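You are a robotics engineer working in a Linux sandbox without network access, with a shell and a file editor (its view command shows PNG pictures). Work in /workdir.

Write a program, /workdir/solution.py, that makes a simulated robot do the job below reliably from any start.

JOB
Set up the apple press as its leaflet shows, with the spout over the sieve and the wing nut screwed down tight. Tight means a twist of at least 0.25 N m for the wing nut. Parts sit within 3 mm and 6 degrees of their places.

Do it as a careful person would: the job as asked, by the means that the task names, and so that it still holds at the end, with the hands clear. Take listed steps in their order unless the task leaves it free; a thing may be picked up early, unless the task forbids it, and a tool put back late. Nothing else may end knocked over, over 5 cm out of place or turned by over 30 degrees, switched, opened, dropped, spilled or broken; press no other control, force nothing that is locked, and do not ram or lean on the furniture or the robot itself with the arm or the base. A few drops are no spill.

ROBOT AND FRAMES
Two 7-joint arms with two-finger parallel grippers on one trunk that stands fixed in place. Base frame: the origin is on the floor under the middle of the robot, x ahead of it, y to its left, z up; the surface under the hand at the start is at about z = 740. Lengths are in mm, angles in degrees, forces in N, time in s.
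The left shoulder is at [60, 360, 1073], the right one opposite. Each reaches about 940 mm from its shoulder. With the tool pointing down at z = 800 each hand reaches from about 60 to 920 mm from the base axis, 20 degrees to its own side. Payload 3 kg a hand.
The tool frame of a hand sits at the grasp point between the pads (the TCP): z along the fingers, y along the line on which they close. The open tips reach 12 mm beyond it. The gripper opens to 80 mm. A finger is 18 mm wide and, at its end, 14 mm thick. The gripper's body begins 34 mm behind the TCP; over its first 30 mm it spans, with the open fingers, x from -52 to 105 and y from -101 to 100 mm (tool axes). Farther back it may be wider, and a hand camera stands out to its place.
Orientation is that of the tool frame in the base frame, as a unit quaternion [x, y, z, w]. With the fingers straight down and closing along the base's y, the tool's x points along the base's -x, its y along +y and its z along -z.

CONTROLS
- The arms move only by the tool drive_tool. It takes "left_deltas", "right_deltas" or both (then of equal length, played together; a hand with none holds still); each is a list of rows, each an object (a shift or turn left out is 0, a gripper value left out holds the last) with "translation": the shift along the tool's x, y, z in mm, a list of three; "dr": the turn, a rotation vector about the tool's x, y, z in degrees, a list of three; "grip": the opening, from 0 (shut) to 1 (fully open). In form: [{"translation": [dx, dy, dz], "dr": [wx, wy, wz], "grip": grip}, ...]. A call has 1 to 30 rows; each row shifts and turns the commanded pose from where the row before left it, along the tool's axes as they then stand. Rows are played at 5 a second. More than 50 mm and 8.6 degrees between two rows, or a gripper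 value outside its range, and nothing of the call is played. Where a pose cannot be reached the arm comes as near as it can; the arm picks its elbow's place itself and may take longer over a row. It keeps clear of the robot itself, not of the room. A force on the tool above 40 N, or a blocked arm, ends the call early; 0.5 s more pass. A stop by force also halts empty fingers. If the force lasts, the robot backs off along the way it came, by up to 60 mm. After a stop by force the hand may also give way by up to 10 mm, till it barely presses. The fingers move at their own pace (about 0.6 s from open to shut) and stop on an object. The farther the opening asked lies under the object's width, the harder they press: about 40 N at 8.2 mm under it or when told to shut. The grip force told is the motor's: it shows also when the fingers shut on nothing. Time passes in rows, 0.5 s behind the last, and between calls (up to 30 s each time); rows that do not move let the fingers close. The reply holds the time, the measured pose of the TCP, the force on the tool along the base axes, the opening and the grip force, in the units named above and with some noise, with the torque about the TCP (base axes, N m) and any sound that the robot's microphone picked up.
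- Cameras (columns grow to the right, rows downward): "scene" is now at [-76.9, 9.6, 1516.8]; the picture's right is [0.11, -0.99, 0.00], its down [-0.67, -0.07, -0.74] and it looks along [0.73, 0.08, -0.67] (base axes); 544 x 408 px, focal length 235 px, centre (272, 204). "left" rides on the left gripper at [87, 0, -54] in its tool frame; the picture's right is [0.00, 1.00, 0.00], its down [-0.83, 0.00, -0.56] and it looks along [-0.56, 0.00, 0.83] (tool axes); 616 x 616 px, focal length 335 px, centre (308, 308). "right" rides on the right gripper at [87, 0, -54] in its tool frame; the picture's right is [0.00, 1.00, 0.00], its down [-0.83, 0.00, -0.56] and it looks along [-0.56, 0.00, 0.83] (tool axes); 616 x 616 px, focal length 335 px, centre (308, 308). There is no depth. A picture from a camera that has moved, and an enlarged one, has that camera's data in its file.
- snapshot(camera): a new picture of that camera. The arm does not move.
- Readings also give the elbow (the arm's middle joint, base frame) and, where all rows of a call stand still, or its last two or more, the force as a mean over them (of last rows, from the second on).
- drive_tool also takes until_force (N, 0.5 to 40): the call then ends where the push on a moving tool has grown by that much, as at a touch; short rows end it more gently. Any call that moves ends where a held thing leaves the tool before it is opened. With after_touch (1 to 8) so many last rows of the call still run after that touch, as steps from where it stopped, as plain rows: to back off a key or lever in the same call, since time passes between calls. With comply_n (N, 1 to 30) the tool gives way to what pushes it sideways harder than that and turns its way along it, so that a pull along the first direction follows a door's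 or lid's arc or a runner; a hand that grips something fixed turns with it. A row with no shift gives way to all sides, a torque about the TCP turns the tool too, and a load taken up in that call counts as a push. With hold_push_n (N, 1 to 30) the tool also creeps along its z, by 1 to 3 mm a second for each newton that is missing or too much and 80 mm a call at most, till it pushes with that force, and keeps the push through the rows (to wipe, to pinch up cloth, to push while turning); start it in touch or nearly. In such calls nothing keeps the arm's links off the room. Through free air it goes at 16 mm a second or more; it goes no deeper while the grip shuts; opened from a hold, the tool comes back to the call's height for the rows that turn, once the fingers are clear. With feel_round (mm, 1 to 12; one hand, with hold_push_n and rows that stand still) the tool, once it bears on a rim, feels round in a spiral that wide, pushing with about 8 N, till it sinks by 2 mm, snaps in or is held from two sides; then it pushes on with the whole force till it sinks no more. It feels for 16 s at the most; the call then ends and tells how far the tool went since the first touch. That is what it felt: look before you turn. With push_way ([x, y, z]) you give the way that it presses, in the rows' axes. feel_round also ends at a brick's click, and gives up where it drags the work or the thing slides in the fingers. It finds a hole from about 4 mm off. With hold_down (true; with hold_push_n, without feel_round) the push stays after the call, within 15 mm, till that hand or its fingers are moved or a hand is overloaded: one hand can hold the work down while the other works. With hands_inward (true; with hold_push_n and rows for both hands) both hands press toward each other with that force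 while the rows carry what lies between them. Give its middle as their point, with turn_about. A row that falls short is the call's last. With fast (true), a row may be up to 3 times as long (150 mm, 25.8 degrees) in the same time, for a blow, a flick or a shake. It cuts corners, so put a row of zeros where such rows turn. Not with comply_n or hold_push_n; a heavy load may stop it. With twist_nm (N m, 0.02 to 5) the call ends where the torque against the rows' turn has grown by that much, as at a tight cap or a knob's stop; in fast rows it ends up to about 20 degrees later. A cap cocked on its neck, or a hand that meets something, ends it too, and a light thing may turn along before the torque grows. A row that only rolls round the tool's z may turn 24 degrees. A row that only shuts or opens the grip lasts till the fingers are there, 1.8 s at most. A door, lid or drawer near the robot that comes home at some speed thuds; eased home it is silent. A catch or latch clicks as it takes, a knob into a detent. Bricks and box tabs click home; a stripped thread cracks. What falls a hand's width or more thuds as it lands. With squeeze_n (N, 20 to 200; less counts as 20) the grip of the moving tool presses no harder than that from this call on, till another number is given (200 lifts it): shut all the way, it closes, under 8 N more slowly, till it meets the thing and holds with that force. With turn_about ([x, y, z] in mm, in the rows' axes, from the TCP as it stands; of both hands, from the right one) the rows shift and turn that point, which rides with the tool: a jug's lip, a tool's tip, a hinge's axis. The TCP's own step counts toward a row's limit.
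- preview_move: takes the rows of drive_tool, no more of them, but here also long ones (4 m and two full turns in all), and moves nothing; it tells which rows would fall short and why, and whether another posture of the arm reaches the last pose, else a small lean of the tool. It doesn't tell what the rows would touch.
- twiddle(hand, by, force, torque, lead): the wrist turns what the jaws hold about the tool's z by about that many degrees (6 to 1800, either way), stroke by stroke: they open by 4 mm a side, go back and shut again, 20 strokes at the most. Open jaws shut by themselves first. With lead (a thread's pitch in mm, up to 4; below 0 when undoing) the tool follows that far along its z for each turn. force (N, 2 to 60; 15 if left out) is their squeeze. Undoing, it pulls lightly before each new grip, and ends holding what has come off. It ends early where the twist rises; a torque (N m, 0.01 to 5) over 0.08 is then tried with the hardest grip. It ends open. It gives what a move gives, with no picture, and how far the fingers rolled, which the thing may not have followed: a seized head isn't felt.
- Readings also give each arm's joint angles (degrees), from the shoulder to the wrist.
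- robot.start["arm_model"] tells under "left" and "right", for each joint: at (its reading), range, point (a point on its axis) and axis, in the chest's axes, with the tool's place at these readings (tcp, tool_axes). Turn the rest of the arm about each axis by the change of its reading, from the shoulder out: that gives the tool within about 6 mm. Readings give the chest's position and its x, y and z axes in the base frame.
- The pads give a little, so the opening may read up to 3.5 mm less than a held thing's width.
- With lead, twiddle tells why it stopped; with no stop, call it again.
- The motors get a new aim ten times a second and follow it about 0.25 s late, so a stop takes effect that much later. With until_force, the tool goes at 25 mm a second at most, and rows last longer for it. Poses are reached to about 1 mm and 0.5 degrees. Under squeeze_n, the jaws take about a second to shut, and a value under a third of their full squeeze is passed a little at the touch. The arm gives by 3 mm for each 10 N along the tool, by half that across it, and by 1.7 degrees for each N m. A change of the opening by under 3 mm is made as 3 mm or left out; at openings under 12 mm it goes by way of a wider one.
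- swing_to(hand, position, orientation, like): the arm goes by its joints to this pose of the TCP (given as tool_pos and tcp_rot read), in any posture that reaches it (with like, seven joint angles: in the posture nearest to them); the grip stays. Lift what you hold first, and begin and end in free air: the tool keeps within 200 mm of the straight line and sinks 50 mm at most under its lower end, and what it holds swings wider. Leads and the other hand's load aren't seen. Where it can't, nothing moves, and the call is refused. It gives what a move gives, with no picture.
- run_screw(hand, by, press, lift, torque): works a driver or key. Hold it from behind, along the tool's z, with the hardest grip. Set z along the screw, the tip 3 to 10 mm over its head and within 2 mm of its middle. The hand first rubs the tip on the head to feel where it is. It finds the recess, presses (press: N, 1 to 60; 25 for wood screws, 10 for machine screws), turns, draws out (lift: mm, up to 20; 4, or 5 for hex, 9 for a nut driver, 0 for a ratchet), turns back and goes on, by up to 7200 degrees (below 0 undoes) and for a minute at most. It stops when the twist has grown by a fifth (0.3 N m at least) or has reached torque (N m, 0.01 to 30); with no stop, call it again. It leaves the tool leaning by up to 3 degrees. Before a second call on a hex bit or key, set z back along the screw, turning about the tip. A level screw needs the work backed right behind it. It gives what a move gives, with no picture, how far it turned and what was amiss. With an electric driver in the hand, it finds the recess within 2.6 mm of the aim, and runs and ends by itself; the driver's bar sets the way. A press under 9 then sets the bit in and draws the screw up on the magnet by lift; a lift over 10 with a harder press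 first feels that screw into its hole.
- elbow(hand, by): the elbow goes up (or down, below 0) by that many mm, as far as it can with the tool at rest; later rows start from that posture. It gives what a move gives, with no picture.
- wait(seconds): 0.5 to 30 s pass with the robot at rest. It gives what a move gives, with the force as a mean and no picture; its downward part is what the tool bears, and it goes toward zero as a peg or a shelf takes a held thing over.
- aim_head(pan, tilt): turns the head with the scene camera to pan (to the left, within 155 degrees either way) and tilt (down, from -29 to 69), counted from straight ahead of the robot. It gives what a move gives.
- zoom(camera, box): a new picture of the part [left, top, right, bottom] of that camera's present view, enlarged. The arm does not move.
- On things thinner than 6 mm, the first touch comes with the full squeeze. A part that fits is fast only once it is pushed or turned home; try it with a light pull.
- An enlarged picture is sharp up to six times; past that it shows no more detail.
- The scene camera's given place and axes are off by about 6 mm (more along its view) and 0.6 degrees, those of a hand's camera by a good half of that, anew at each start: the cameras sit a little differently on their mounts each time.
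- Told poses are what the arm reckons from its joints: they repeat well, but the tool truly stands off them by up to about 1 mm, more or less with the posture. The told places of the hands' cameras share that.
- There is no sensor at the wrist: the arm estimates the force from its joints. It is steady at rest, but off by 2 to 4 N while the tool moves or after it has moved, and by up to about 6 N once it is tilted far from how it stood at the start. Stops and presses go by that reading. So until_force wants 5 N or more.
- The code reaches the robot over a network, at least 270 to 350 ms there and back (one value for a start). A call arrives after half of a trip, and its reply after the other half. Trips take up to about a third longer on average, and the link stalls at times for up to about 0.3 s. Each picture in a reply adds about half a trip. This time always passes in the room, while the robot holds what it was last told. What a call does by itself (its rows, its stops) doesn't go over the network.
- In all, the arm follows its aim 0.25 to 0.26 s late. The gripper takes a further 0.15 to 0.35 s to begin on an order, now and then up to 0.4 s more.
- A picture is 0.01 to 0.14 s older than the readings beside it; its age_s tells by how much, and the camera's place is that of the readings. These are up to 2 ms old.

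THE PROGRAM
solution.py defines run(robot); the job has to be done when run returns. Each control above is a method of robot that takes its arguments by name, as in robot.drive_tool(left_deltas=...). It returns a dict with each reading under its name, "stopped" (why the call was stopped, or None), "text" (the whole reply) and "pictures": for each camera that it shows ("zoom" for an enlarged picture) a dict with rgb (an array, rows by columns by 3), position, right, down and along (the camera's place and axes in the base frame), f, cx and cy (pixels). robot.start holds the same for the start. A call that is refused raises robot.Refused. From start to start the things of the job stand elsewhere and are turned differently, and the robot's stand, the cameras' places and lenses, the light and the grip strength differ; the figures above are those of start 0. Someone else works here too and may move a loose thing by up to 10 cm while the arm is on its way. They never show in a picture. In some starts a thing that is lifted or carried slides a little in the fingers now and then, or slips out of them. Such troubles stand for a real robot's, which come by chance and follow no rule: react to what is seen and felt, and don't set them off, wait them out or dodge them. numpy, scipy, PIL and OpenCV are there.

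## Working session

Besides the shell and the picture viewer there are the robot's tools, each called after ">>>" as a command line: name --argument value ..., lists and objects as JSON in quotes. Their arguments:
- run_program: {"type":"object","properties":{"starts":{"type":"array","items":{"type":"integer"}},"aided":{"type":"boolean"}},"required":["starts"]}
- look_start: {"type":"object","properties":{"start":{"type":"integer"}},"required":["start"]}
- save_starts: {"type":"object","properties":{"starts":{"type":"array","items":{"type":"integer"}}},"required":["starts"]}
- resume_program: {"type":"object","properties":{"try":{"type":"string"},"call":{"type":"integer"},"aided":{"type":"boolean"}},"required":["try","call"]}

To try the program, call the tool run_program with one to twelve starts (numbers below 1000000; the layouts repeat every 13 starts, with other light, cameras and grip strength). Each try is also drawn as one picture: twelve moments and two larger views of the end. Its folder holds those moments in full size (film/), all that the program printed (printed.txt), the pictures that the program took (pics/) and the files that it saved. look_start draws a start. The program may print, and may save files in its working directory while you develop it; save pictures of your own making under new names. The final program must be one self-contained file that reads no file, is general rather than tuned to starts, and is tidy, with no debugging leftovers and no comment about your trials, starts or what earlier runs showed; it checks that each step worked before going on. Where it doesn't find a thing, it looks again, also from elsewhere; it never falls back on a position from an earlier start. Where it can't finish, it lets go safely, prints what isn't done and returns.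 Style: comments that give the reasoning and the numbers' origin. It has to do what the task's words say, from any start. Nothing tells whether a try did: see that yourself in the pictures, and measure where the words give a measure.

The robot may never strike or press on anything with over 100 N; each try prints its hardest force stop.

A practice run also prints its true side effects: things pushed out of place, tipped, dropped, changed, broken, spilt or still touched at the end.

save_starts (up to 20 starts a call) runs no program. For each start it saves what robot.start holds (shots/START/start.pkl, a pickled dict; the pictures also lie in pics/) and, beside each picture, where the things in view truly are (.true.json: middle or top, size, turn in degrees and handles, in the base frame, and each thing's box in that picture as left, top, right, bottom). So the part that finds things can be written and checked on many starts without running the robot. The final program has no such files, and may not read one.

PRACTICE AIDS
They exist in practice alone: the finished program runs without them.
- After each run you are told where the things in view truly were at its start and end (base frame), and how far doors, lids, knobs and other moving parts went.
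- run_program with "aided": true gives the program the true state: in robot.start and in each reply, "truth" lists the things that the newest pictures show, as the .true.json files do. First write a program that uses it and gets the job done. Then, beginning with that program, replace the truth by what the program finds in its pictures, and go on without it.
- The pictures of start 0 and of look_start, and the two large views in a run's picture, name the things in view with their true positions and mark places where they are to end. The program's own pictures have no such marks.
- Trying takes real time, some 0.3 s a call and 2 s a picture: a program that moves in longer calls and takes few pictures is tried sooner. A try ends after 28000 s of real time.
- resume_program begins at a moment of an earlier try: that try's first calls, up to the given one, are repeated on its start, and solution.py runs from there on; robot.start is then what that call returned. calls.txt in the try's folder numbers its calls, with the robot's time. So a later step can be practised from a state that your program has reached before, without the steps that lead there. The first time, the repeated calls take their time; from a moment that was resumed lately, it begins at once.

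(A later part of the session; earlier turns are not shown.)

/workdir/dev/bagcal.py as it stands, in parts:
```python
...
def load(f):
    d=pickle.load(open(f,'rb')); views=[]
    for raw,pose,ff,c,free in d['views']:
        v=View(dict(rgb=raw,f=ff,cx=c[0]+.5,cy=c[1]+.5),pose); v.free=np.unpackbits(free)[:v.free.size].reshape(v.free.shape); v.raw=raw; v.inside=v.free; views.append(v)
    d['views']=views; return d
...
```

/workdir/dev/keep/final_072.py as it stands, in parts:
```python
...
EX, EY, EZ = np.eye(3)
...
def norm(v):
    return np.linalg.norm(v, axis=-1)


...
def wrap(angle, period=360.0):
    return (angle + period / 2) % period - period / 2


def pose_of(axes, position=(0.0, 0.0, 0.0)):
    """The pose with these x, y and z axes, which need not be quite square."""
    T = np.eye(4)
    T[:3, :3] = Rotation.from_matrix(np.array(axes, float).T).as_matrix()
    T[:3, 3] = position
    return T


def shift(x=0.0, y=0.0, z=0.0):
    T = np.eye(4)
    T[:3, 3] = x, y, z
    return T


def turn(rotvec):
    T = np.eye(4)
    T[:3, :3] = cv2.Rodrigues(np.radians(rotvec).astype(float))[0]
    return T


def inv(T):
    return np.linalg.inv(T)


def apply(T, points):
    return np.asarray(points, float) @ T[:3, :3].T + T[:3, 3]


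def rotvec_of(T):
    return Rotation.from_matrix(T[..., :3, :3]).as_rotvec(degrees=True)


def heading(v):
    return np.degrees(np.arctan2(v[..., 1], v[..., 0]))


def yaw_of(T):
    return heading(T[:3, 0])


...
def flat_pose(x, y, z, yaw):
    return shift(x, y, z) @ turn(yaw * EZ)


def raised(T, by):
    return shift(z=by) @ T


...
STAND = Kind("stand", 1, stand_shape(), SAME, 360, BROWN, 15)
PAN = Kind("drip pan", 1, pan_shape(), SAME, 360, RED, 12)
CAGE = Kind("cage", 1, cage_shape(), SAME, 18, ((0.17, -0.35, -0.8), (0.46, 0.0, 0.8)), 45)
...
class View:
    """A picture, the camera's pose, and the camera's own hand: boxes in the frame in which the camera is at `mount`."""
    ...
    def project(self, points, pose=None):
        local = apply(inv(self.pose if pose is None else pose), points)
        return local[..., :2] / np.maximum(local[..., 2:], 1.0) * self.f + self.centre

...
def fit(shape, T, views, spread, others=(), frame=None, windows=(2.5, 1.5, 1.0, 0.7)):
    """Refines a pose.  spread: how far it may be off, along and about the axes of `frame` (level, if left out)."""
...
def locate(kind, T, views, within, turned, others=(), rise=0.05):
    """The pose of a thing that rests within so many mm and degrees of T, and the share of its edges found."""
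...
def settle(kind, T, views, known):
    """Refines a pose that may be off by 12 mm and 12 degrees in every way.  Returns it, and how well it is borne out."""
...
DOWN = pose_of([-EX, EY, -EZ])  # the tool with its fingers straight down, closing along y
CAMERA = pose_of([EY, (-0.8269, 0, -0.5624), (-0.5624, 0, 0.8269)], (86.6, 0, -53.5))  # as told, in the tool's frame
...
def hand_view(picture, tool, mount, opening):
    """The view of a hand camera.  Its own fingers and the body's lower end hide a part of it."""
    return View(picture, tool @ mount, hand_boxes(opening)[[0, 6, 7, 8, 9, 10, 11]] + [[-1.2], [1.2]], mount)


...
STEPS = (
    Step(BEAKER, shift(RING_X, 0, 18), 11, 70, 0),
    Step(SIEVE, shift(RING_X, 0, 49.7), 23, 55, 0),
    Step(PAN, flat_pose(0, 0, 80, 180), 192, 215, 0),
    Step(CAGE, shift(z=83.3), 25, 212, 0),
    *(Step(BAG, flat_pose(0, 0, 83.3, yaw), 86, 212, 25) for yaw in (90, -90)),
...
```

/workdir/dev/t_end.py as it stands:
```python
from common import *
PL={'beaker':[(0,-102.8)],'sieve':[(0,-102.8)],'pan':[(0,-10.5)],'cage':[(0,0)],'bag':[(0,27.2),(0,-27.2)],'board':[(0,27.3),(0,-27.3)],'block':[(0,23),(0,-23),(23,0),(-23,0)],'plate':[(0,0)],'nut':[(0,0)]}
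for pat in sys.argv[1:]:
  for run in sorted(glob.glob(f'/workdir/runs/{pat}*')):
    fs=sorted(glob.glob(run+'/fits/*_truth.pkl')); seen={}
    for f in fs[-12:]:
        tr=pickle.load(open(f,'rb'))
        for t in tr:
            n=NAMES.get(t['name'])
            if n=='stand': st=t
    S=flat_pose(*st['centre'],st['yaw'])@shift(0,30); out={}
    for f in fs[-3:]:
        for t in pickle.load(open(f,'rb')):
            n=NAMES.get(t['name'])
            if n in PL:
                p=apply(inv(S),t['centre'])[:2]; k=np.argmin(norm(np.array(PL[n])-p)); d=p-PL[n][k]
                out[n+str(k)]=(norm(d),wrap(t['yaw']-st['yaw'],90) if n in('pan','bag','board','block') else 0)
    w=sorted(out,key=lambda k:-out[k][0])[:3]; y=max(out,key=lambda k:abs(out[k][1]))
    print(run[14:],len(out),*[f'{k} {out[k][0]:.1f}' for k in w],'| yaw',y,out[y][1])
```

View /workdir/runs/072_start1019/film.png

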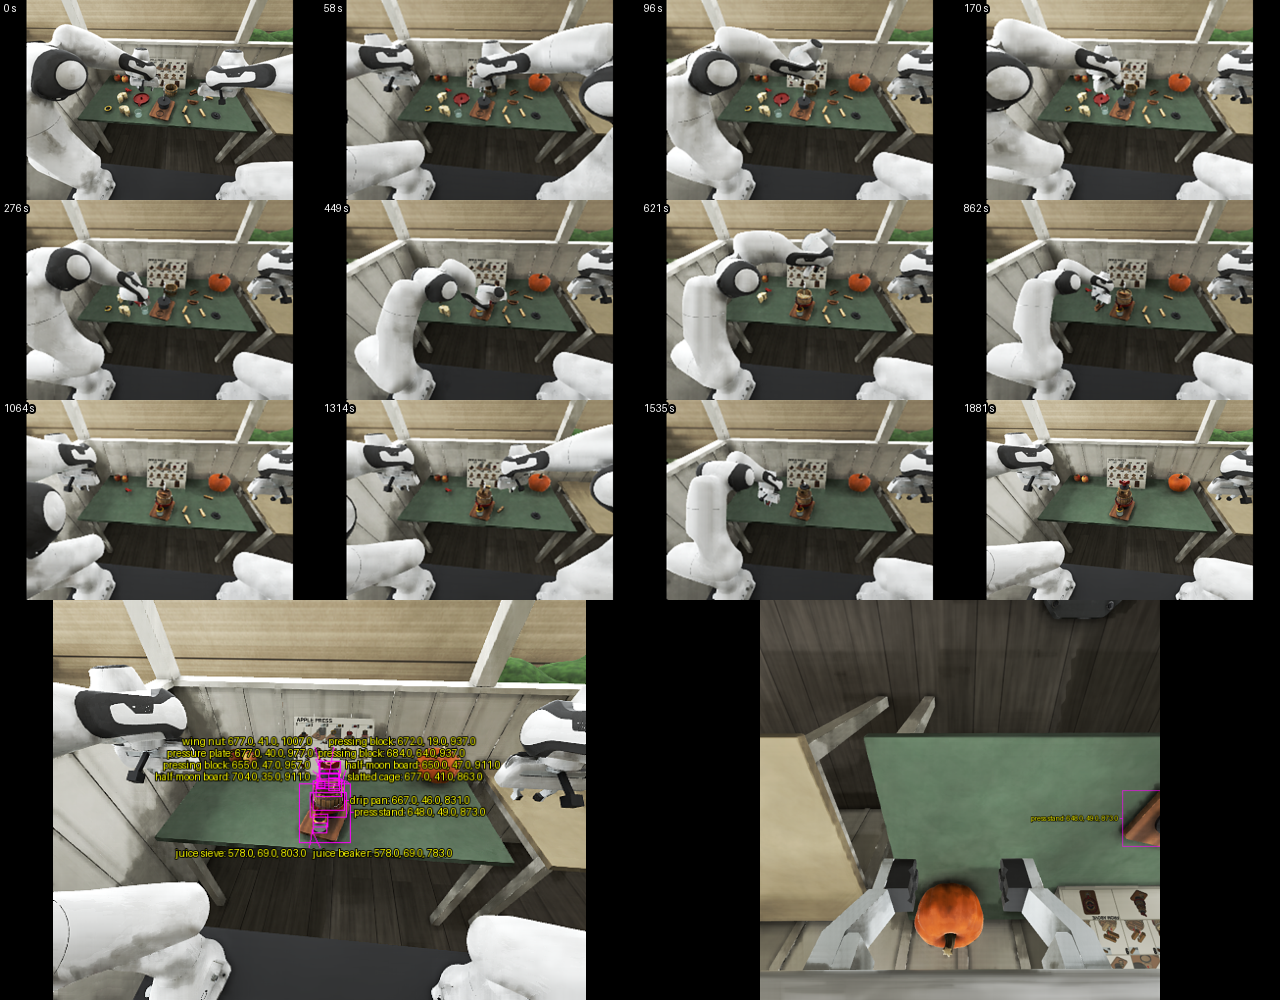

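```bash
cd /workdir && cat > dev/t_panyaw.py <<'E'
import sys,glob,json,os
exec(open('/workdir/dev/keep/final_072.py').read())
from PIL import Image
run,sx,sy,syaw=sys.argv[1],*map(float,sys.argv[2:5]); first=int(sys.argv[5]); last=int(sys.argv[6])
S=flat_pose(sx,sy,740,syaw)@shift(0,30)@turn(90*EZ)
for f in sorted(glob.glob(f'/workdir/runs/{run}/pics/*.png')):
    n=int(os.path.basename(f)[:3])
    if not first<=n<=last or 'scene' in f: continue
    p=json.load(open(f[:-4]+'.json')); p['rgb']=np.array(Image.open(f).convert('RGB'))
    v=View(p,pose_of([p['right'],p['down'],p['along']],p['position']))
    P=S@STEPS[2].place; px=v.project(apply(P,(90,0,10)))
    if not (20<px.min() and px.max()<596) or norm(v.eye-P[:3,3])>520: continue
    oth=[(PAN.shape,P)]
    St,sh=locate(STAND,S,[v],9,3,oth,rise=3)
    P=St@STEPS[2].place
    oth=[(STAND.shape,St)]+([(CAGE.shape,St@STEPS[3].place)] if n>int(sys.argv[7]) else [])
    Q,sp=locate(PAN,P,[v],3,14,oth)
    print(os.path.basename(f),f'stand {yaw_of(St)-90:.1f} ({sh:.2f}) pan {wrap(yaw_of(Q)-yaw_of(S@STEPS[2].place)):.1f} rel {wrap(yaw_of(Q)-yaw_of(P)):.1f} ({sp:.2f})',flush=True)
E
OMP_NUM_THREADS=1 python3 dev/t_panyaw.py 072_start1019 648 49 -105 185 780 256
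```

```text
188_left.png stand -104.8 (0.27) pan 6.2 rel 6.0 (0.07)
189_left.png stand -104.6 (0.26) pan 7.4 rel 7.0 (0.04)
192_left.png stand -106.3 (0.27) pan 5.0 rel 6.4 (0.06)
199_left.png stand -106.8 (0.18) pan 6.1 rel 7.9 (0.08)
204_left.png stand -107.3 (0.12) pan 9.2 rel 11.4 (0.06)
208_left.png stand -105.3 (0.29) pan 5.2 rel 5.5 (0.06)
214_left.png stand -105.4 (0.27) pan 6.5 rel 6.9 (0.05)
220_left.png stand -104.5 (0.30) pan -12.0 rel -12.5 (0.08)
224_left.png stand -106.3 (0.28) pan 10.9 rel 12.3 (0.06)
228_left.png stand -105.4 (0.29) pan 11.5 rel 11.9 (0.04)
233_left.png stand -105.4 (0.26) pan 8.5 rel 8.8 (0.05)
237_left.png stand -105.2 (0.27) pan 9.7 rel 10.0 (0.05)
243_left.png stand -105.4 (0.62) pan -6.3 rel -5.9 (0.63)
255_right.png stand -104.9 (0.38) pan -8.5 rel -8.5 (0.31)
256_right.png stand -105.0 (0.36) pan -9.6 rel -9.6 (0.24)
258_right.png stand -105.0 (0.63) pan -6.2 rel -6.2 (0.62)
264_right.png stand -105.1 (0.46) pan -6.1 rel -6.1 (0.61)
276_left.png stand -105.3 (0.57) pan -12.0 rel -11.7 (0.28)
277_left.png stand -105.3 (0.53) pan -12.0 rel -11.7 (0.32)
279_left.png stand -105.2 (0.37) pan -8.5 rel -8.3 (0.51)
285_left.png stand -105.2 (0.60) pan -6.3 rel -6.1 (0.62)
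288_zoom.png stand -105.4 (0.88) pan -6.5 rel -6.1 (0.85)
294_zoom.png stand -105.6 (0.57) pan -6.1 rel -5.5 (0.82)
298_zoom.png stand -105.3 (0.81) pan -6.3 rel -6.0 (0.87)
314_left.png stand -102.6 (0.36) pan -3.9 rel -6.3 (0.48)
323_zoom.png stand -105.4 (0.79) pan -6.5 rel -6.1 (0.84)
329_zoom.png stand -107.5 (0.57) pan -6.0 rel -3.5 (0.74)
333_zoom.png stand -105.3 (0.78) pan -6.3 rel -6.0 (0.89)
338_right.png stand -104.9 (0.57) pan -15.4 rel -15.5 (0.30)
342_right.png stand -114.7 (0.21) pan -11.0 rel -1.3 (0.38)
345_right.png stand -106.9 (0.41) pan -7.4 rel -5.4 (0.55)
346_right.png stand -105.8 (0.45) pan -9.3 rel -8.5 (0.42)
348_right.png stand -104.9 (0.50) pan -5.6 rel -5.8 (0.73)
354_right.png stand -106.1 (0.35) pan -3.8 rel -2.7 (0.27)
388_left.png stand -105.1 (0.62) pan -6.7 rel -6.6 (0.48)
390_left.png stand -105.2 (0.58) pan -6.4 rel -6.2 (0.69)
392_left.png stand -105.3 (0.48) pan -6.3 rel -6.0 (0.64)
395_left.png stand -105.3 (0.59) pan -6.5 rel -6.2 (0.63)
413_left.png stand -105.3 (0.76) pan -6.2 rel -5.9 (0.63)
415_left.png stand -105.3 (0.51) pan 7.5 rel 7.8 (0.51)
424_right.png stand -105.1 (0.64) pan -5.9 rel -5.8 (0.62)
426_right.png stand -104.9 (0.54) pan -8.9 rel -8.9 (0.48)
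433_zoom.png stand -105.2 (0.81) pan -6.5 rel -6.3 (0.71)
436_zoom.png stand -105.2 (0.57) pan -6.3 rel -6.1 (0.75)
439_zoom.png stand -105.3 (0.48) pan -6.1 rel -5.8 (0.75)
443_zoom.png stand -105.2 (0.61) pan -6.4 rel -6.2 (0.88)
454_left.png stand -105.4 (0.43) pan -6.4 rel -6.0 (0.68)
455_left.png stand -105.3 (0.45) pan -6.4 rel -6.1 (0.68)
457_left.png stand -105.2 (0.49) pan -6.1 rel -5.8 (0.74)
462_left.png stand -105.5 (0.45) pan -6.5 rel -5.9 (0.65)
474_right.png stand -105.0 (0.39) pan 12.6 rel 12.6 (0.27)
475_right.png stand -105.0 (0.37) pan 13.0 rel 13.0 (0.25)
477_right.png stand -104.6 (0.25) pan 6.2 rel 5.8 (0.42)
482_right.png stand -105.2 (0.34) pan -9.5 rel -9.3 (0.29)
484_right.png stand -105.2 (0.43) pan -9.4 rel -9.2 (0.29)
488_right.png stand -104.8 (0.27) pan 2.8 rel 2.6 (0.22)
490_right.png stand -104.7 (0.25) pan 3.5 rel 3.3 (0.18)
496_right.png stand -105.1 (0.39) pan 8.4 rel 8.5 (0.23)
498_right.png stand -105.2 (0.38) pan -9.1 rel -8.9 (0.27)
502_right.png stand -104.3 (0.26) pan 4.0 rel 3.3 (0.30)
504_right.png stand -104.7 (0.12) pan 6.0 rel 5.7 (0.35)
509_right.png stand -105.0 (0.38) pan -6.8 rel -6.9 (0.32)
520_right.png stand -105.2 (0.23) pan -8.8 rel -8.6 (0.18)
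522_right.png stand -105.2 (0.24) pan -5.7 rel -5.4 (0.16)
524_right.png stand -105.1 (0.25) pan -9.1 rel -9.0 (0.35)
529_right.png stand -105.1 (0.51) pan 6.3 rel 6.4 (0.42)
540_right.png stand -105.3 (0.56) pan -6.4 rel -6.1 (0.63)
541_right.png stand -105.3 (0.55) pan -6.3 rel -6.1 (0.64)
543_right.png stand -105.2 (0.54) pan -6.4 rel -6.2 (0.48)
549_right.png stand -105.3 (0.52) pan -6.3 rel -6.0 (0.66)
552_right.png stand -105.3 (0.56) pan -6.2 rel -5.9 (0.53)
561_right.png stand -105.3 (0.63) pan -6.2 rel -5.9 (0.63)
563_right.png stand -105.3 (0.60) pan -3.7 rel -3.4 (0.58)
565_right.png stand -105.1 (0.60) pan 9.3 rel 9.4 (0.33)
567_right.png stand -105.2 (0.52) pan -6.0 rel -5.9 (0.61)
586_left.png stand -105.2 (0.75) pan -6.3 rel -6.0 (0.70)
588_left.png stand -105.2 (0.43) pan 0.5 rel 0.7 (0.51)
596_right.png stand -105.2 (0.60) pan -5.9 rel -5.6 (0.61)
599_right.png stand -104.7 (0.40) pan -5.8 rel -6.0 (0.48)
606_zoom.png stand -105.2 (0.71) pan -6.5 rel -6.3 (0.70)
609_zoom.png stand -105.3 (0.55) pan -6.3 rel -6.0 (0.73)
612_zoom.png stand -105.3 (0.44) pan -6.2 rel -5.9 (0.76)
616_zoom.png stand -105.3 (0.65) pan -6.4 rel -6.1 (0.84)
621_right.png stand -107.5 (0.36) pan -16.0 rel -13.6 (0.35)
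628_right.png stand -106.2 (0.43) pan -6.2 rel -5.0 (0.59)
629_right.png stand -106.2 (0.43) pan -6.2 rel -5.0 (0.55)
631_right.png stand -105.3 (0.50) pan -6.9 rel -6.6 (0.50)
637_right.png stand -106.4 (0.44) pan -6.3 rel -4.8 (0.57)
649_right.png stand -105.2 (0.54) pan -6.2 rel -5.9 (0.70)
650_right.png stand -105.2 (0.55) pan -6.1 rel -5.9 (0.67)
652_right.png stand -105.2 (0.55) pan -6.2 rel -6.1 (0.65)
657_right.png stand -105.4 (0.48) pan -6.2 rel -5.8 (0.69)
752_left.png stand -105.2 (0.49) pan -6.3 rel -6.0 (0.66)
758_left.png stand -105.3 (0.43) pan -6.3 rel -6.0 (0.62)
765_left.png stand -105.4 (0.41) pan -6.2 rel -5.8 (0.64)
771_left.png stand -105.3 (0.42) pan -6.3 rel -5.9 (0.66)
777_left.png stand -105.3 (0.40) pan -6.3 rel -6.0 (0.63)
```

```bash
cd /workdir && sed -n 186,250p runs/072_start1019/calls.txt | awk '{printf "%s:%s ", $1,$4}'; python3 - <<'E'
from PIL import Image
ns=['192_left','199_left','204_left','208_left','214_left','220_left','224_left','228_left','233_left','237_left','243_left','258_right']
W=Image.new('RGB',(4*400,3*400))
for i,n in enumerate(ns): W.paste(Image.open(f'/workdir/runs/072_start1019/pics/{n}.png').resize((400,400)),(i%4*400,i//4*400))
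W.save('/tmp/seq.png')
E
```

```text
186:snapshot 187:drive_tool 188:drive_tool 189:drive_tool 190:snapshot 191:drive_tool 192:drive_tool 193:drive_tool 194:snapshot 195:drive_tool 196:drive_tool 197:drive_tool 198:snapshot 199:drive_tool 200:drive_tool 201:drive_tool 202:drive_tool 203:snapshot 204:drive_tool 205:drive_tool 206:drive_tool 207:snapshot 208:drive_tool 209:drive_tool 210:drive_tool 211:snapshot 212:drive_tool 213:drive_tool 214:snapshot 215:snapshot 216:drive_tool 217:snapshot 218:drive_tool 219:drive_tool 220:drive_tool 221:drive_tool 222:snapshot 223:drive_tool 224:drive_tool 225:snapshot 226:drive_tool 227:drive_tool 228:drive_tool 229:snapshot 230:drive_tool 231:drive_tool 232:drive_tool 233:snapshot 234:snapshot 235:drive_tool 236:snapshot 237:drive_tool 238:drive_tool 239:drive_tool 240:drive_tool 241:snapshot 242:drive_tool 243:wait 244:zoom 245:drive_tool 246:wait 247:zoom 248:drive_tool 249:wait 250:zoom 
```

View /tmp/seq.png

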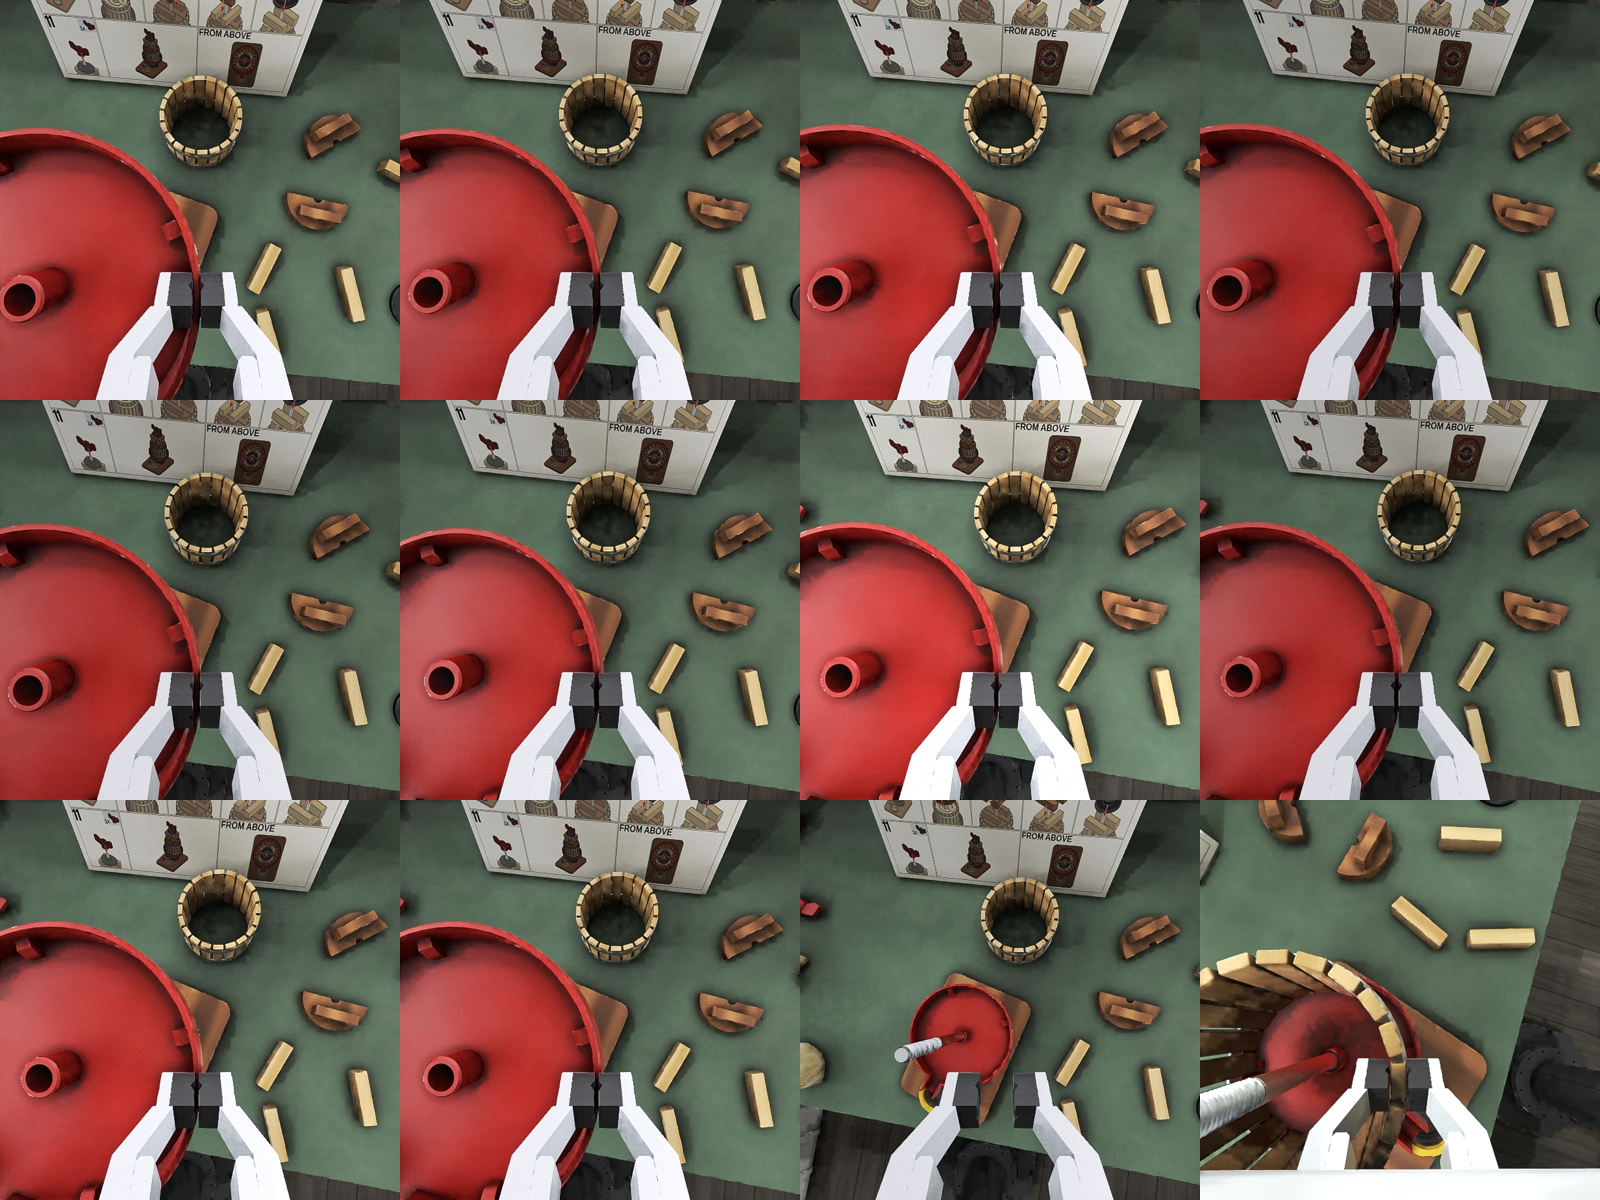

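```bash
cd /workdir && cat > dev/t_panhand.py <<'E'
import sys,glob,json,os
exec(open('/workdir/dev/keep/final_072.py').read())
from PIL import Image
np.set_printoptions(precision=1,suppress=True,linewidth=200)
run='072_start1019'
S=flat_pose(648,49,740,-105.25)@shift(0,30)@turn(90*EZ)
def load(n):
    f=glob.glob(f'/workdir/runs/{run}/pics/{n:03d}_*.png')[0]
    p=json.load(open(f[:-4]+'.json')); p['rgb']=np.array(Image.open(f).convert('RGB'))
    cam=pose_of([p['right'],p['down'],p['along']],p['position']); tool=cam@inv(CAMERA)
    return hand_view(p,tool,CAMERA,3),tool
v,tool=load(189); grip=inv(tool)@raised(S@STEPS[2].place,215)
W=Image.new('RGB',(3*616,2*616)); k=0
for n in (185,188,189,192,199,204,208,214,220,224,228,233,237):
    v,tool=load(n); T,sh=settle(PAN,tool@grip,[v],[]); 
    T,sh=max([(T,sh)]+[fit(PAN.shape,T@turn(a*EZ),[v],(2,2,2,2,2,2)) for a in (-8,-4,4,8)],key=lambda e:e[1])
    G=inv(T)@tool; rel=inv(S)@T
    print(n,f'{sh:.2f}','tool in pan: angle',heading(G[:3,3]).round(1),'r',norm(G[:2,3]).round(1),'z',G[2,3].round(1),'| pan rel',rel[:3,3],rotvec_of(rel@turn(180*EZ)),'tool',tool[:3,3],rotvec_of(tool@DOWN))
for i,n in enumerate((178,181,185,188,189,192)): W.paste(Image.open(glob.glob(f'/workdir/runs/{run}/pics/{n:03d}_*.png')[0]),(i%3*616,i//3*616))
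W.save('/tmp/seq.png')
E
OMP_NUM_THREADS=1 python3 dev/t_panhand.py; sed -n 140,186p runs/072_start1019/calls.txt | awk '{printf "%s:%s:%s ", $1,$2,substr($4,1,1)}'; cd dev; OMP_NUM_THREADS=1 python3 t_end.py 05 06 070 2>/dev/null | grep "yaw pan"
```

```text
185 0.72 tool in pan: angle -124.8 r 75.9 z 23.3 | pan rel [ 21.2 238.8  -1.2] [  -0.     1.2 -108.6] tool [788.1 194.8 760.7] [  55.1    9.6 -150.1]
188 0.73 tool in pan: angle -120.9 r 76.0 z 22.7 | pan rel [ -4.6   1.4 293.1] [   0.6    0.4 -128.6] tool [ 679.7  -32.2 1055.4] [  60.6    2.  -164.6]
189 0.74 tool in pan: angle -120.9 r 76.1 z 22.7 | pan rel [ -4.6   1.4 293.2] [   0.5    0.3 -128.6] tool [ 679.7  -32.2 1055.5] [  60.7    2.  -164.6]
192 0.74 tool in pan: angle -126.3 r 76.1 z 22.8 | pan rel [ -2.7   2.5 270.7] [   0.6    0.7 -122.8] tool [ 682.3  -31.8 1032.6] [  60.5    2.7 -164.4]
199 0.67 tool in pan: angle 125.2 r 76.1 z 27.0 | pan rel [  0.7   3.2 266.5] [  1.5  -1.2 -15.5] tool [ 683.5  -32.3 1032.4] [  59.8    3.  -164.9]
204 0.84 tool in pan: angle 112.9 r 76.0 z 26.2 | pan rel [ -1.2   3.8 267.5] [ 2.2 -1.4 -3.1] tool [ 682.   -31.4 1031.7] [  60.1    4.6 -164.3]
208 0.80 tool in pan: angle 113.1 r 76.1 z 26.1 | pan rel [ -2.1   3.2 267. ] [ 2.3 -1.7 -2.4] tool [ 682.   -31.8 1031.2] [  59.6    5.  -163.4]
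214 0.79 tool in pan: angle 114.7 r 76.1 z 26.4 | pan rel [ -2.6   2.1 266.4] [ 2. -2. -4.] tool [ 681.1  -32.5 1031.3] [  59.4    4.7 -163.4]
220 0.76 tool in pan: angle 65.6 r 76.8 z 27.9 | pan rel [ -2.    1.1 259.2] [-3.6 -1.1 44. ] tool [ 680.3  -32.1 1031.7] [  59.     5.2 -163.2]
224 0.65 tool in pan: angle 129.6 r 75.7 z 32.6 | pan rel [  2.9   6.2 272.5] [  7.1  -2.2 -20.8] tool [ 683.4  -32.  1038.2] [  57.6    9.4 -164.8]
228 0.78 tool in pan: angle 55.9 r 76.4 z 28.2 | pan rel [ -1.7   4.5 272.1] [ 1.2 -1.3 53.3] tool [ 681.3  -31.  1038.5] [  57.2   10.  -164. ]
233 0.78 tool in pan: angle 138.5 r 76.5 z 28.4 | pan rel [ -3.5   4.4 271.6] [  1.8  -1.  -28.8] tool [ 679.8  -30.5 1038.7] [  57.1    9.5 -163.5]
237 0.77 tool in pan: angle 44.9 r 76.6 z 28.3 | pan rel [ -3.6   2.4 270.6] [-1.2 -3.3 65. ] tool [ 678.7  -31.9 1039.5] [  57.9    8.9 -162.9]
140:335.5:s 141:337.0:d 142:339.1:d 143:340.5:d 144:343.7:d 145:344.1:s 146:363.7:d 147:364.1:s 148:368.5:d 149:369.5:d 150:371.0:d 151:371.3:s 152:375.9:d 153:382.1:d 154:382.4:s 155:383.0:s 156:385.3:d 157:385.7:s 158:387.1:d 159:394.6:d 160:397.1:d 161:398.4:d 162:403.3:d 163:403.6:s 164:407.3:d 165:411.8:d 166:413.1:d 167:415.8:d 168:416.1:s 169:419.7:d 170:421.4:d 171:422.6:d 172:422.9:s 173:426.7:d 174:431.1:d 175:432.5:d 176:435.2:d 177:435.5:s 178:439.2:d 179:448.0:d 180:449.3:d 181:454.2:d 182:454.6:s 183:458.3:d 184:460.3:d 185:461.8:d 186:462.1:s 057_start70 14 bag0 2.0 block0 1.5 board1 1.4 | yaw pan0 -1.0
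057_start80 14 bag0 2.0 block2 1.0 cage0 1.0 | yaw pan0 1.0
058_start86 14 cage0 1.8 pan0 1.6 block3 1.6 | yaw pan0 -1.0
058_start87 14 bag1 2.2 block2 2.1 block3 1.8 | yaw pan0 -1.0
058_start90 14 sieve0 2.0 block0 1.7 block1 1.5 | yaw pan0 1.0
058_start93 14 block3 1.3 block1 1.2 board0 1.2 | yaw pan0 1.0
060_start94 14 board1 2.1 board0 1.0 beaker0 1.0 | yaw pan0 1.0
060_start98 14 block0 2.3 bag1 2.0 plate0 1.8 | yaw pan0 -1.0
```

View /tmp/seq.png

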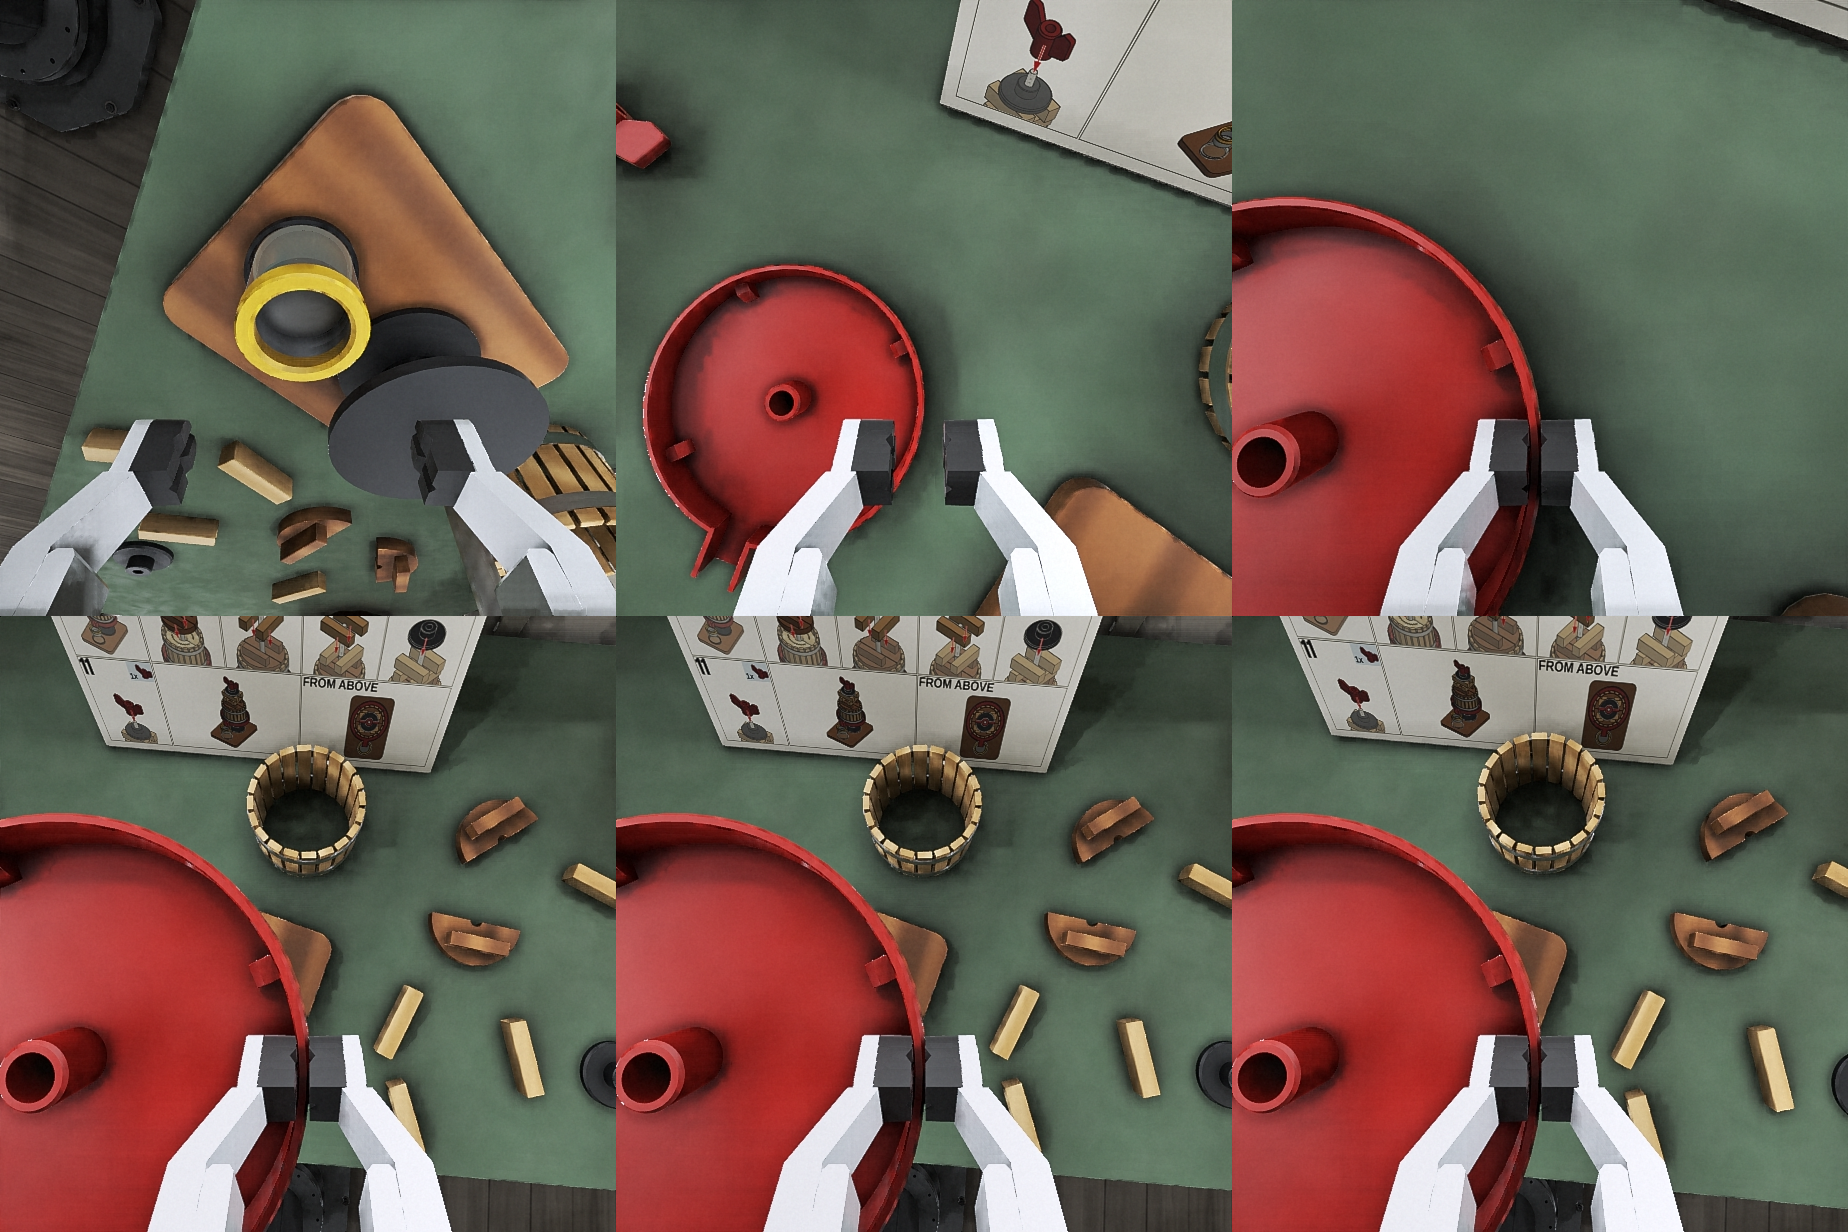

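```bash
cd /workdir && cat dev/x_log.py; ls runs/070_start140 | head -20; grep -n -i "pan" runs/070_start140/log.txt | head -20 | cut -c1-220
```

```text
import re,pickle,time,os,traceback
np.set_printoptions(precision=2,suppress=True,linewidth=200)
LOG=open('log.txt','w'); NCALL=[0]; JOB=[None]; TRUTH=[None]; os.makedirs('fits',exist_ok=True)
def log(*a): print(*a,file=LOG,flush=True)
_call=Link.call
def call(self,control,**k):
    r=_call(self,control,**k); NCALL[0]+=1
    side='left' if ('left_deltas' in k or 'left' in (k.get('camera'),k.get('hand'))) else 'right'
    for p in r.get('pictures',{}).values(): p['_n']=NCALL[0]
    if r.get('truth') and control in('snapshot','zoom'): TRUTH[0]=r['truth']; pickle.dump(r['truth'],open(f'fits/{NCALL[0]:04d}_truth.pkl','wb'))
    if control in('snapshot','zoom'): log(f"{NCALL[0]:4d} {control} {side} {k.get('box','')}"); return r
    o={a:b for a,b in k.items() if not a.endswith('deltas')}; R=self.readings
    log(f"{NCALL[0]:4d} t={R['clock']:.0f} {control[:5]} {side[0]} n={len(k.get(side+'_deltas',[]))} {o or ''} p={R[side+'_tool_pos']} F={R[side+'_wrist_force']} M={R[side+'_ft_torque']} o={R[side+'_opening']} g={R[side+'_grasp_force']} q7={R[side+'_joint angles'][6]} q={R[side+'_joint angles'][:3]}",'STOP '+r['stopped'][:70] if r.get('stopped') else '',['sound '+l for l in r['text'].split('\n') if re.search('sound|thud|heard|click|crack',l)] or '')
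    return r
Link.call=call
ALLK={k.name:k for k in (STAND,)+PARTS}
_fit=fit
def fit(shape,T,views,spread,others=(),frame=None,**k):
    X,share=_fit(shape,T,views,spread,others,frame,**k)
    name=[n for n,kk in ALLK.items() if kk.shape is shape]; name=name[0].split()[-1] if name else 'x'
    if len(views)==1:
        F=SAME if frame is None else frame; d=difference(X,T); d=np.r_[d[:3]@F[:3,:3],d[3:]@F[:3,:3]]
        log(f"     fit {name} share={share:.2f} d={d} at={X[:3,3]} yaw={yaw_of(X):.1f} tilt={tilt_of(X):.1f}")
        v=views[0]; im=np.clip(v.rgb-25,0,255).astype(np.uint8).copy()
        P,n,w,dr=outline(shape,X,v,others)
        for p,ww in zip(v.project(P),w): cv2.circle(im,tuple((p*16).astype(int)),12,(0,255,255) if ww>0.41 else (255,0,255),-1,cv2.LINE_AA,4)
        tag=f'fits/{NCALL[0]:04d}_{name}'; tag+='b' if os.path.exists(tag+'.jpg') else ''
        if NCALL[0]>43:
            cv2.imwrite(tag+'.jpg',im[::-1,::-1,::-1])
            pickle.dump(dict(pose=v.pose,f=v.f,centre=v.centre,free=np.packbits(v.free),X=X,T=T,frame=frame,share=share,others=[([n for n,kk in ALLK.items() if kk.shape is sh][0],P) for sh,P in others],pic=getattr(v,'pic',None)),open(tag+'.pkl','wb'))
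    return X,share
def save_state(job):
    st=dict(things=[(t.kind.name,t.pose) for t in job.things],built=[job.things.index(t) for t in job.built],move=job.move and (job.arms.index(job.move.arm),job.things.index(job.move.thing)),top=job.top,clutter=job.clutter,
        arms=[(a.mount,a.offset,a.stand,job.things.index(a.held) if a.held else None,a.grasp and tuple(a.grasp),a.grip) for a in job.arms],
        start=job.link.robot.start if False else START[0],readings={k:v for k,v in job.link.readings.items() if k not in('pictures','truth')},n=NCALL[0])
    pickle.dump(st,open(f'state_{NCALL[0]}.pkl','wb')); log('STATE',NCALL[0])
START=[None]
class Shim:
    def __init__(s,robot,start): s._r=robot; s.start=start
    def __getattr__(s,n): return getattr(s._r,n)
def load_state(robot,path):
    st=pickle.load(open(path,'rb')); START[0]=st['start']; NCALL[0]=st['n']
    job=Job(Shim(robot,st['start'])); job.link.readings.update(st['readings']); job.link.readings.update({k:v for k,v in robot.start.items() if k!='pictures'})
    job.things=[Thing(ALLK[n],T) for n,T in st['things']]; job.built=[job.things[k] for k in st['built']]
    if st['move']: job.move=Move(0,job.arms[st['move'][0]],job.things[st['move'][1]],None,None,None)
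    job.stand=job.things[0]; job.top,job.clutter=st['top'],st['clutter']
    for a,(m,o,s,h,g,gr) in zip(job.arms,st['arms']):
        a.mount,a.offset,a.stand,a.grip=m,o,s,gr; a.held=None if h is None else job.things[h]; a.grasp=g and Grasp(*g)
    return job
def wrap_method(name,before=None):
    f=getattr(Job,name)
    def g(self,*a,**k):
        if START[0] is None:
            START[0]=dict(self.link.robot.start); START[0]['pictures']={c:{**p,'rgb':np.zeros(p['rgb'].shape[:2]+(0,),np.uint8)} for c,p in START[0]['pictures'].items()}
        if before: before(self,*a,**k)
        try: return f(self,*a,**k)
        except Trouble as e:
            if not hasattr(e,'seen'): e.seen=1; log('TROUBLE',name,e)
            raise
    setattr(Job,name,g)
def gidx(m):
    for L in (ALL_GRASPS,PRESSES):
        for i,g in enumerate(L.get(m.thing.kind.name,())):
            if g is m.grasp: return i
def lm(tag): return lambda s,m,*a,**k: log(f"== {tag} {m.thing.kind.name} {m.arm.side} g{gidx(m)} cost={m.cost:.1f} from {m.source[:3,3]} yaw {yaw_of(m.source):.0f} to {m.goal[:3,3]} yaw {yaw_of(m.goal):.0f} cpu={time.process_time():.0f}")
wrap_method('advance',lambda s,*a: save_state(s))
wrap_method('take',lm('take')); wrap_method('drag',lm('drag'))
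wrap_method('insert',lambda s,arm,goal,*a: log('== put',goal[:3,3],round(yaw_of(goal),1)))
wrap_method('survey'); wrap_method('search',lambda s,t,*a: log('== search',t.kind.name))
_calibrate=calibrate
def calibrate(*a):
    r=_calibrate(*a); log('calib',difference(r[0],CAMERA),r[1][:3,3],yaw_of(r[1]),r[2]); return r

_drive=Arm.drive
def drive(self,poses,*a,**k):
    r=_drive(self,poses,*a,**k)
    if len(poses) and not r: log('     err',difference(self.pose,poses[-1]).round(1))
    return r
Arm.drive=drive

NPIC={}
_vi=View.__init__
def vi(self,picture,*a,**k):
    _vi(self,picture,*a,**k); self.pic=picture.get('_n'); self.raw=picture['rgb']
View.__init__=vi
wrap_method('screw',lambda s: (save_state(s),log('== screw')))
wrap_method('recover',lambda s: (save_state(s),log('== recover'))); wrap_method('inspect',lambda s: log('== inspect')); wrap_method('lay_down',lambda s,*a: log('== lay_down'))

_inp=Job.in_place
def in_place(self,arm,pose,step):
    if pose is None: log('!! verdict',step.kind.name,'not seen'); return False
    r=_inp(self,arm,pose,step); miss=inv(arm.stand@step.place)@pose; m=step.kind.shape.middle
    log('!! verdict' if not r else '   verdict',step.kind.name,r,(apply(miss,m)-m).round(1),round(wrap(yaw_of(miss),step.kind.period or 1),1),round(tilt_of(miss),1)); return r
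Job.in_place=in_place
_ff=find_fallen
def find_fallen(kind,views,spot,known,tilts):
    t=time.process_time(); r=_ff(kind,views,spot,known,tilts)
    log('!! fallen',kind.name,tilts[0],None if r[0] is None else (apply(r[0],kind.shape.middle),round(lean_of(kind,r[0]))),round(r[1],2),f'{time.process_time()-t:.0f}s'); return r
def dumpviews(views): return [(np.clip(v.raw,0,255),v.pose,v.f,v.centre,np.packbits(v.free)) for v in views]
_fa=Scene.find_at
def find_at(self,kind,spot,views,last):
    pickle.dump(dict(kind=kind.name,last=last,spot=spot,built=[0]*len(self.built),known=[(t.kind.name,t.pose) for t in self.things if t.pose is not None],truth=TRUTH[0],
        views=dumpviews(views)),open(f'find_{NCALL[0]}.pkl','wb'))
    r=_fa(self,kind,spot,views,last); log('!! find_at',kind.name,r is not None and (apply(r,kind.shape.middle),round(lean_of(kind,r)))); return r
Scene.find_at=find_at
_la=Scene.look_around; LAST=[None]
def look_around(self,*a): LAST[0]=_la(self,*a); return LAST[0]
Scene.look_around=look_around
_cf=Scene.confirm
def confirm(self,thing,pose):
    known=[(t.kind.name,t.pose) for t in self.things if t.pose is not None]; r=_cf(self,thing,pose); kind=thing.kind
    pickle.dump(dict(kind=kind.name,last=pose,spot=apply(pose,kind.shape.middle),known=known,truth=TRUTH[0],views=dumpviews(LAST[0][1])),open(f'conf_{NCALL[0]}.pkl','wb'))
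    tr=[t for t in TRUTH[0] or [] if kind.name.split()[-1] in t['name']]; tr=tr and min(tr,key=lambda t:norm(t['centre']-apply(pose,kind.shape.middle)))
    log('!! confirm',kind.name,bool(r) and (thing.middle,round(lean_of(kind,thing.pose)),thing.pose[2,:3]),'truth',tr and (tr['centre'],tr.get('tilt'))); return r
Scene.confirm=confirm
wrap_method('true_up',lambda s,*a: log('== true_up'))
_cl=clutter
def clutter(views,top,known):
    r=_cl(views,top,known); log('!! clutter',len(r),int((norm(r[:,:2]-known[0][1][:2,3])<170).sum())); return r
_sth=Scene.still_there
def still_there(self,thing,views):
    r=_sth(self,thing,views)
    if not r: log('!! not there',thing.kind.name,thing.middle)
    return r
Scene.still_there=still_there
wrap_method('follow_stand',lambda s,p: log('!! follow_stand',difference(p@s.stand.pose,s.stand.pose)))
_sn=Job.see_nut
def see_nut(self,*a):
    r=_sn(self,*a); log('   nut height',round(r,1)); return r
Job.see_nut=see_nut
_mf=Job.misfit
def _tu(s):
    pass
_tu0=Job.true_up
def true_up(self):
    def mf(arm,pose,step):
        r=_mf(arm,pose,step); miss=inv(arm.stand@step.place)@pose; m=step.kind.shape.middle; seen[step.kind.name+str(id(step)%97)]=f"{(apply(miss,m)-m).round(1)} {wrap(yaw_of(miss),step.kind.period):.1f} {r:.2f}"; return r
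    seen={}; self.misfit=mf
    try: _tu0(self)
    finally: del self.misfit; log('!! trued',seen,'checks',self.checks)
Job.true_up=true_up
calls.txt
conf_196.pkl
film
film.png
find_183.pkl
fits
log.txt
pics
printed.txt
solution.py
state_115.pkl
state_133.pkl
state_152.pkl
state_165.pkl
state_173.pkl
state_229.pkl
state_243.pkl
state_261.pkl
state_274.pkl
state_298.pkl
156:== take drip pan left g48 cost=2.2 from [796.66 257.51 740.08] yaw 176 to [660.  338.9 740. ] yaw -90 cpu=21
162:     fit pan share=0.83 d=[-0.02 -0.02 -0.03  0.    0.   -0.06] at=[796.64 257.49 740.05] yaw=176.4 tilt=0.0
169:     fit pan share=0.91 d=[-0.86  0.88  0.19 -0.05 -0.07 -0.63] at=[797.55 258.06 740.03] yaw=177.0 tilt=0.1
176:     fit pan share=0.56 d=[-0.02  0.03  0.1  -0.01 -0.15  0.  ] at=[659.   338.63 784.15] yaw=-89.6 tilt=0.4
177:     fit pan share=0.88 d=[ 0.02 -0.62 -0.84  0.84  0.2   0.14] at=[659.88 341.26 780.15] yaw=-85.2 tilt=0.8
184:     fit pan share=0.86 d=[-0.89  0.46  0.05  0.   -0.   -0.48] at=[660.61 342.36 740.05] yaw=-84.5 tilt=0.0
186:== take drip pan left g10 cost=2.3 from [660.61 342.36 740.05] yaw -84 to [606.48  55.21 820.18] yaw -176 cpu=29
190:     fit pan share=0.79 d=[ 0.51 -0.11 -0.05  0.   -0.   -0.11] at=[661.13 342.24 740.  ] yaw=-84.6 tilt=0.0
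197:     fit pan share=0.90 d=[-0.77  1.17  0.88 -0.66  0.03 -0.52] at=[662.13 342.36 739.39] yaw=-84.7 tilt=0.9
204:     fit pan share=0.91 d=[-0.06  0.02  0.15 -0.12  0.02  0.02] at=[ 607.67   55.05 1035.73] yaw=-175.7 tilt=0.3
211:     fit pan share=0.90 d=[ 0.03 -0.03  0.01  0.    0.07  0.05] at=[ 606.42   55.43 1012.53] yaw=-176.2 tilt=0.3
220:     fit pan share=0.75 d=[ 0.14  0.7   0.11  0.15 -0.04  0.28] at=[606.63  55.91 820.29] yaw=-175.6 tilt=0.2
221:     fit pan share=0.74 d=[0.14 0.74 0.01 0.   0.   0.28] at=[606.63  55.95 820.19] yaw=-175.6 tilt=0.0
222:     fit pan share=0.75 d=[-0.   -0.07  0.18  0.09 -0.06  0.01] at=[606.62  55.87 820.36] yaw=-175.6 tilt=0.1
223:   verdict drip pan True [-0.2 -0.6  0.1] 0.3 0.2
434:   verdict drip pan True [ 0.  -0.8 -0.5] 0.2 0.2
```

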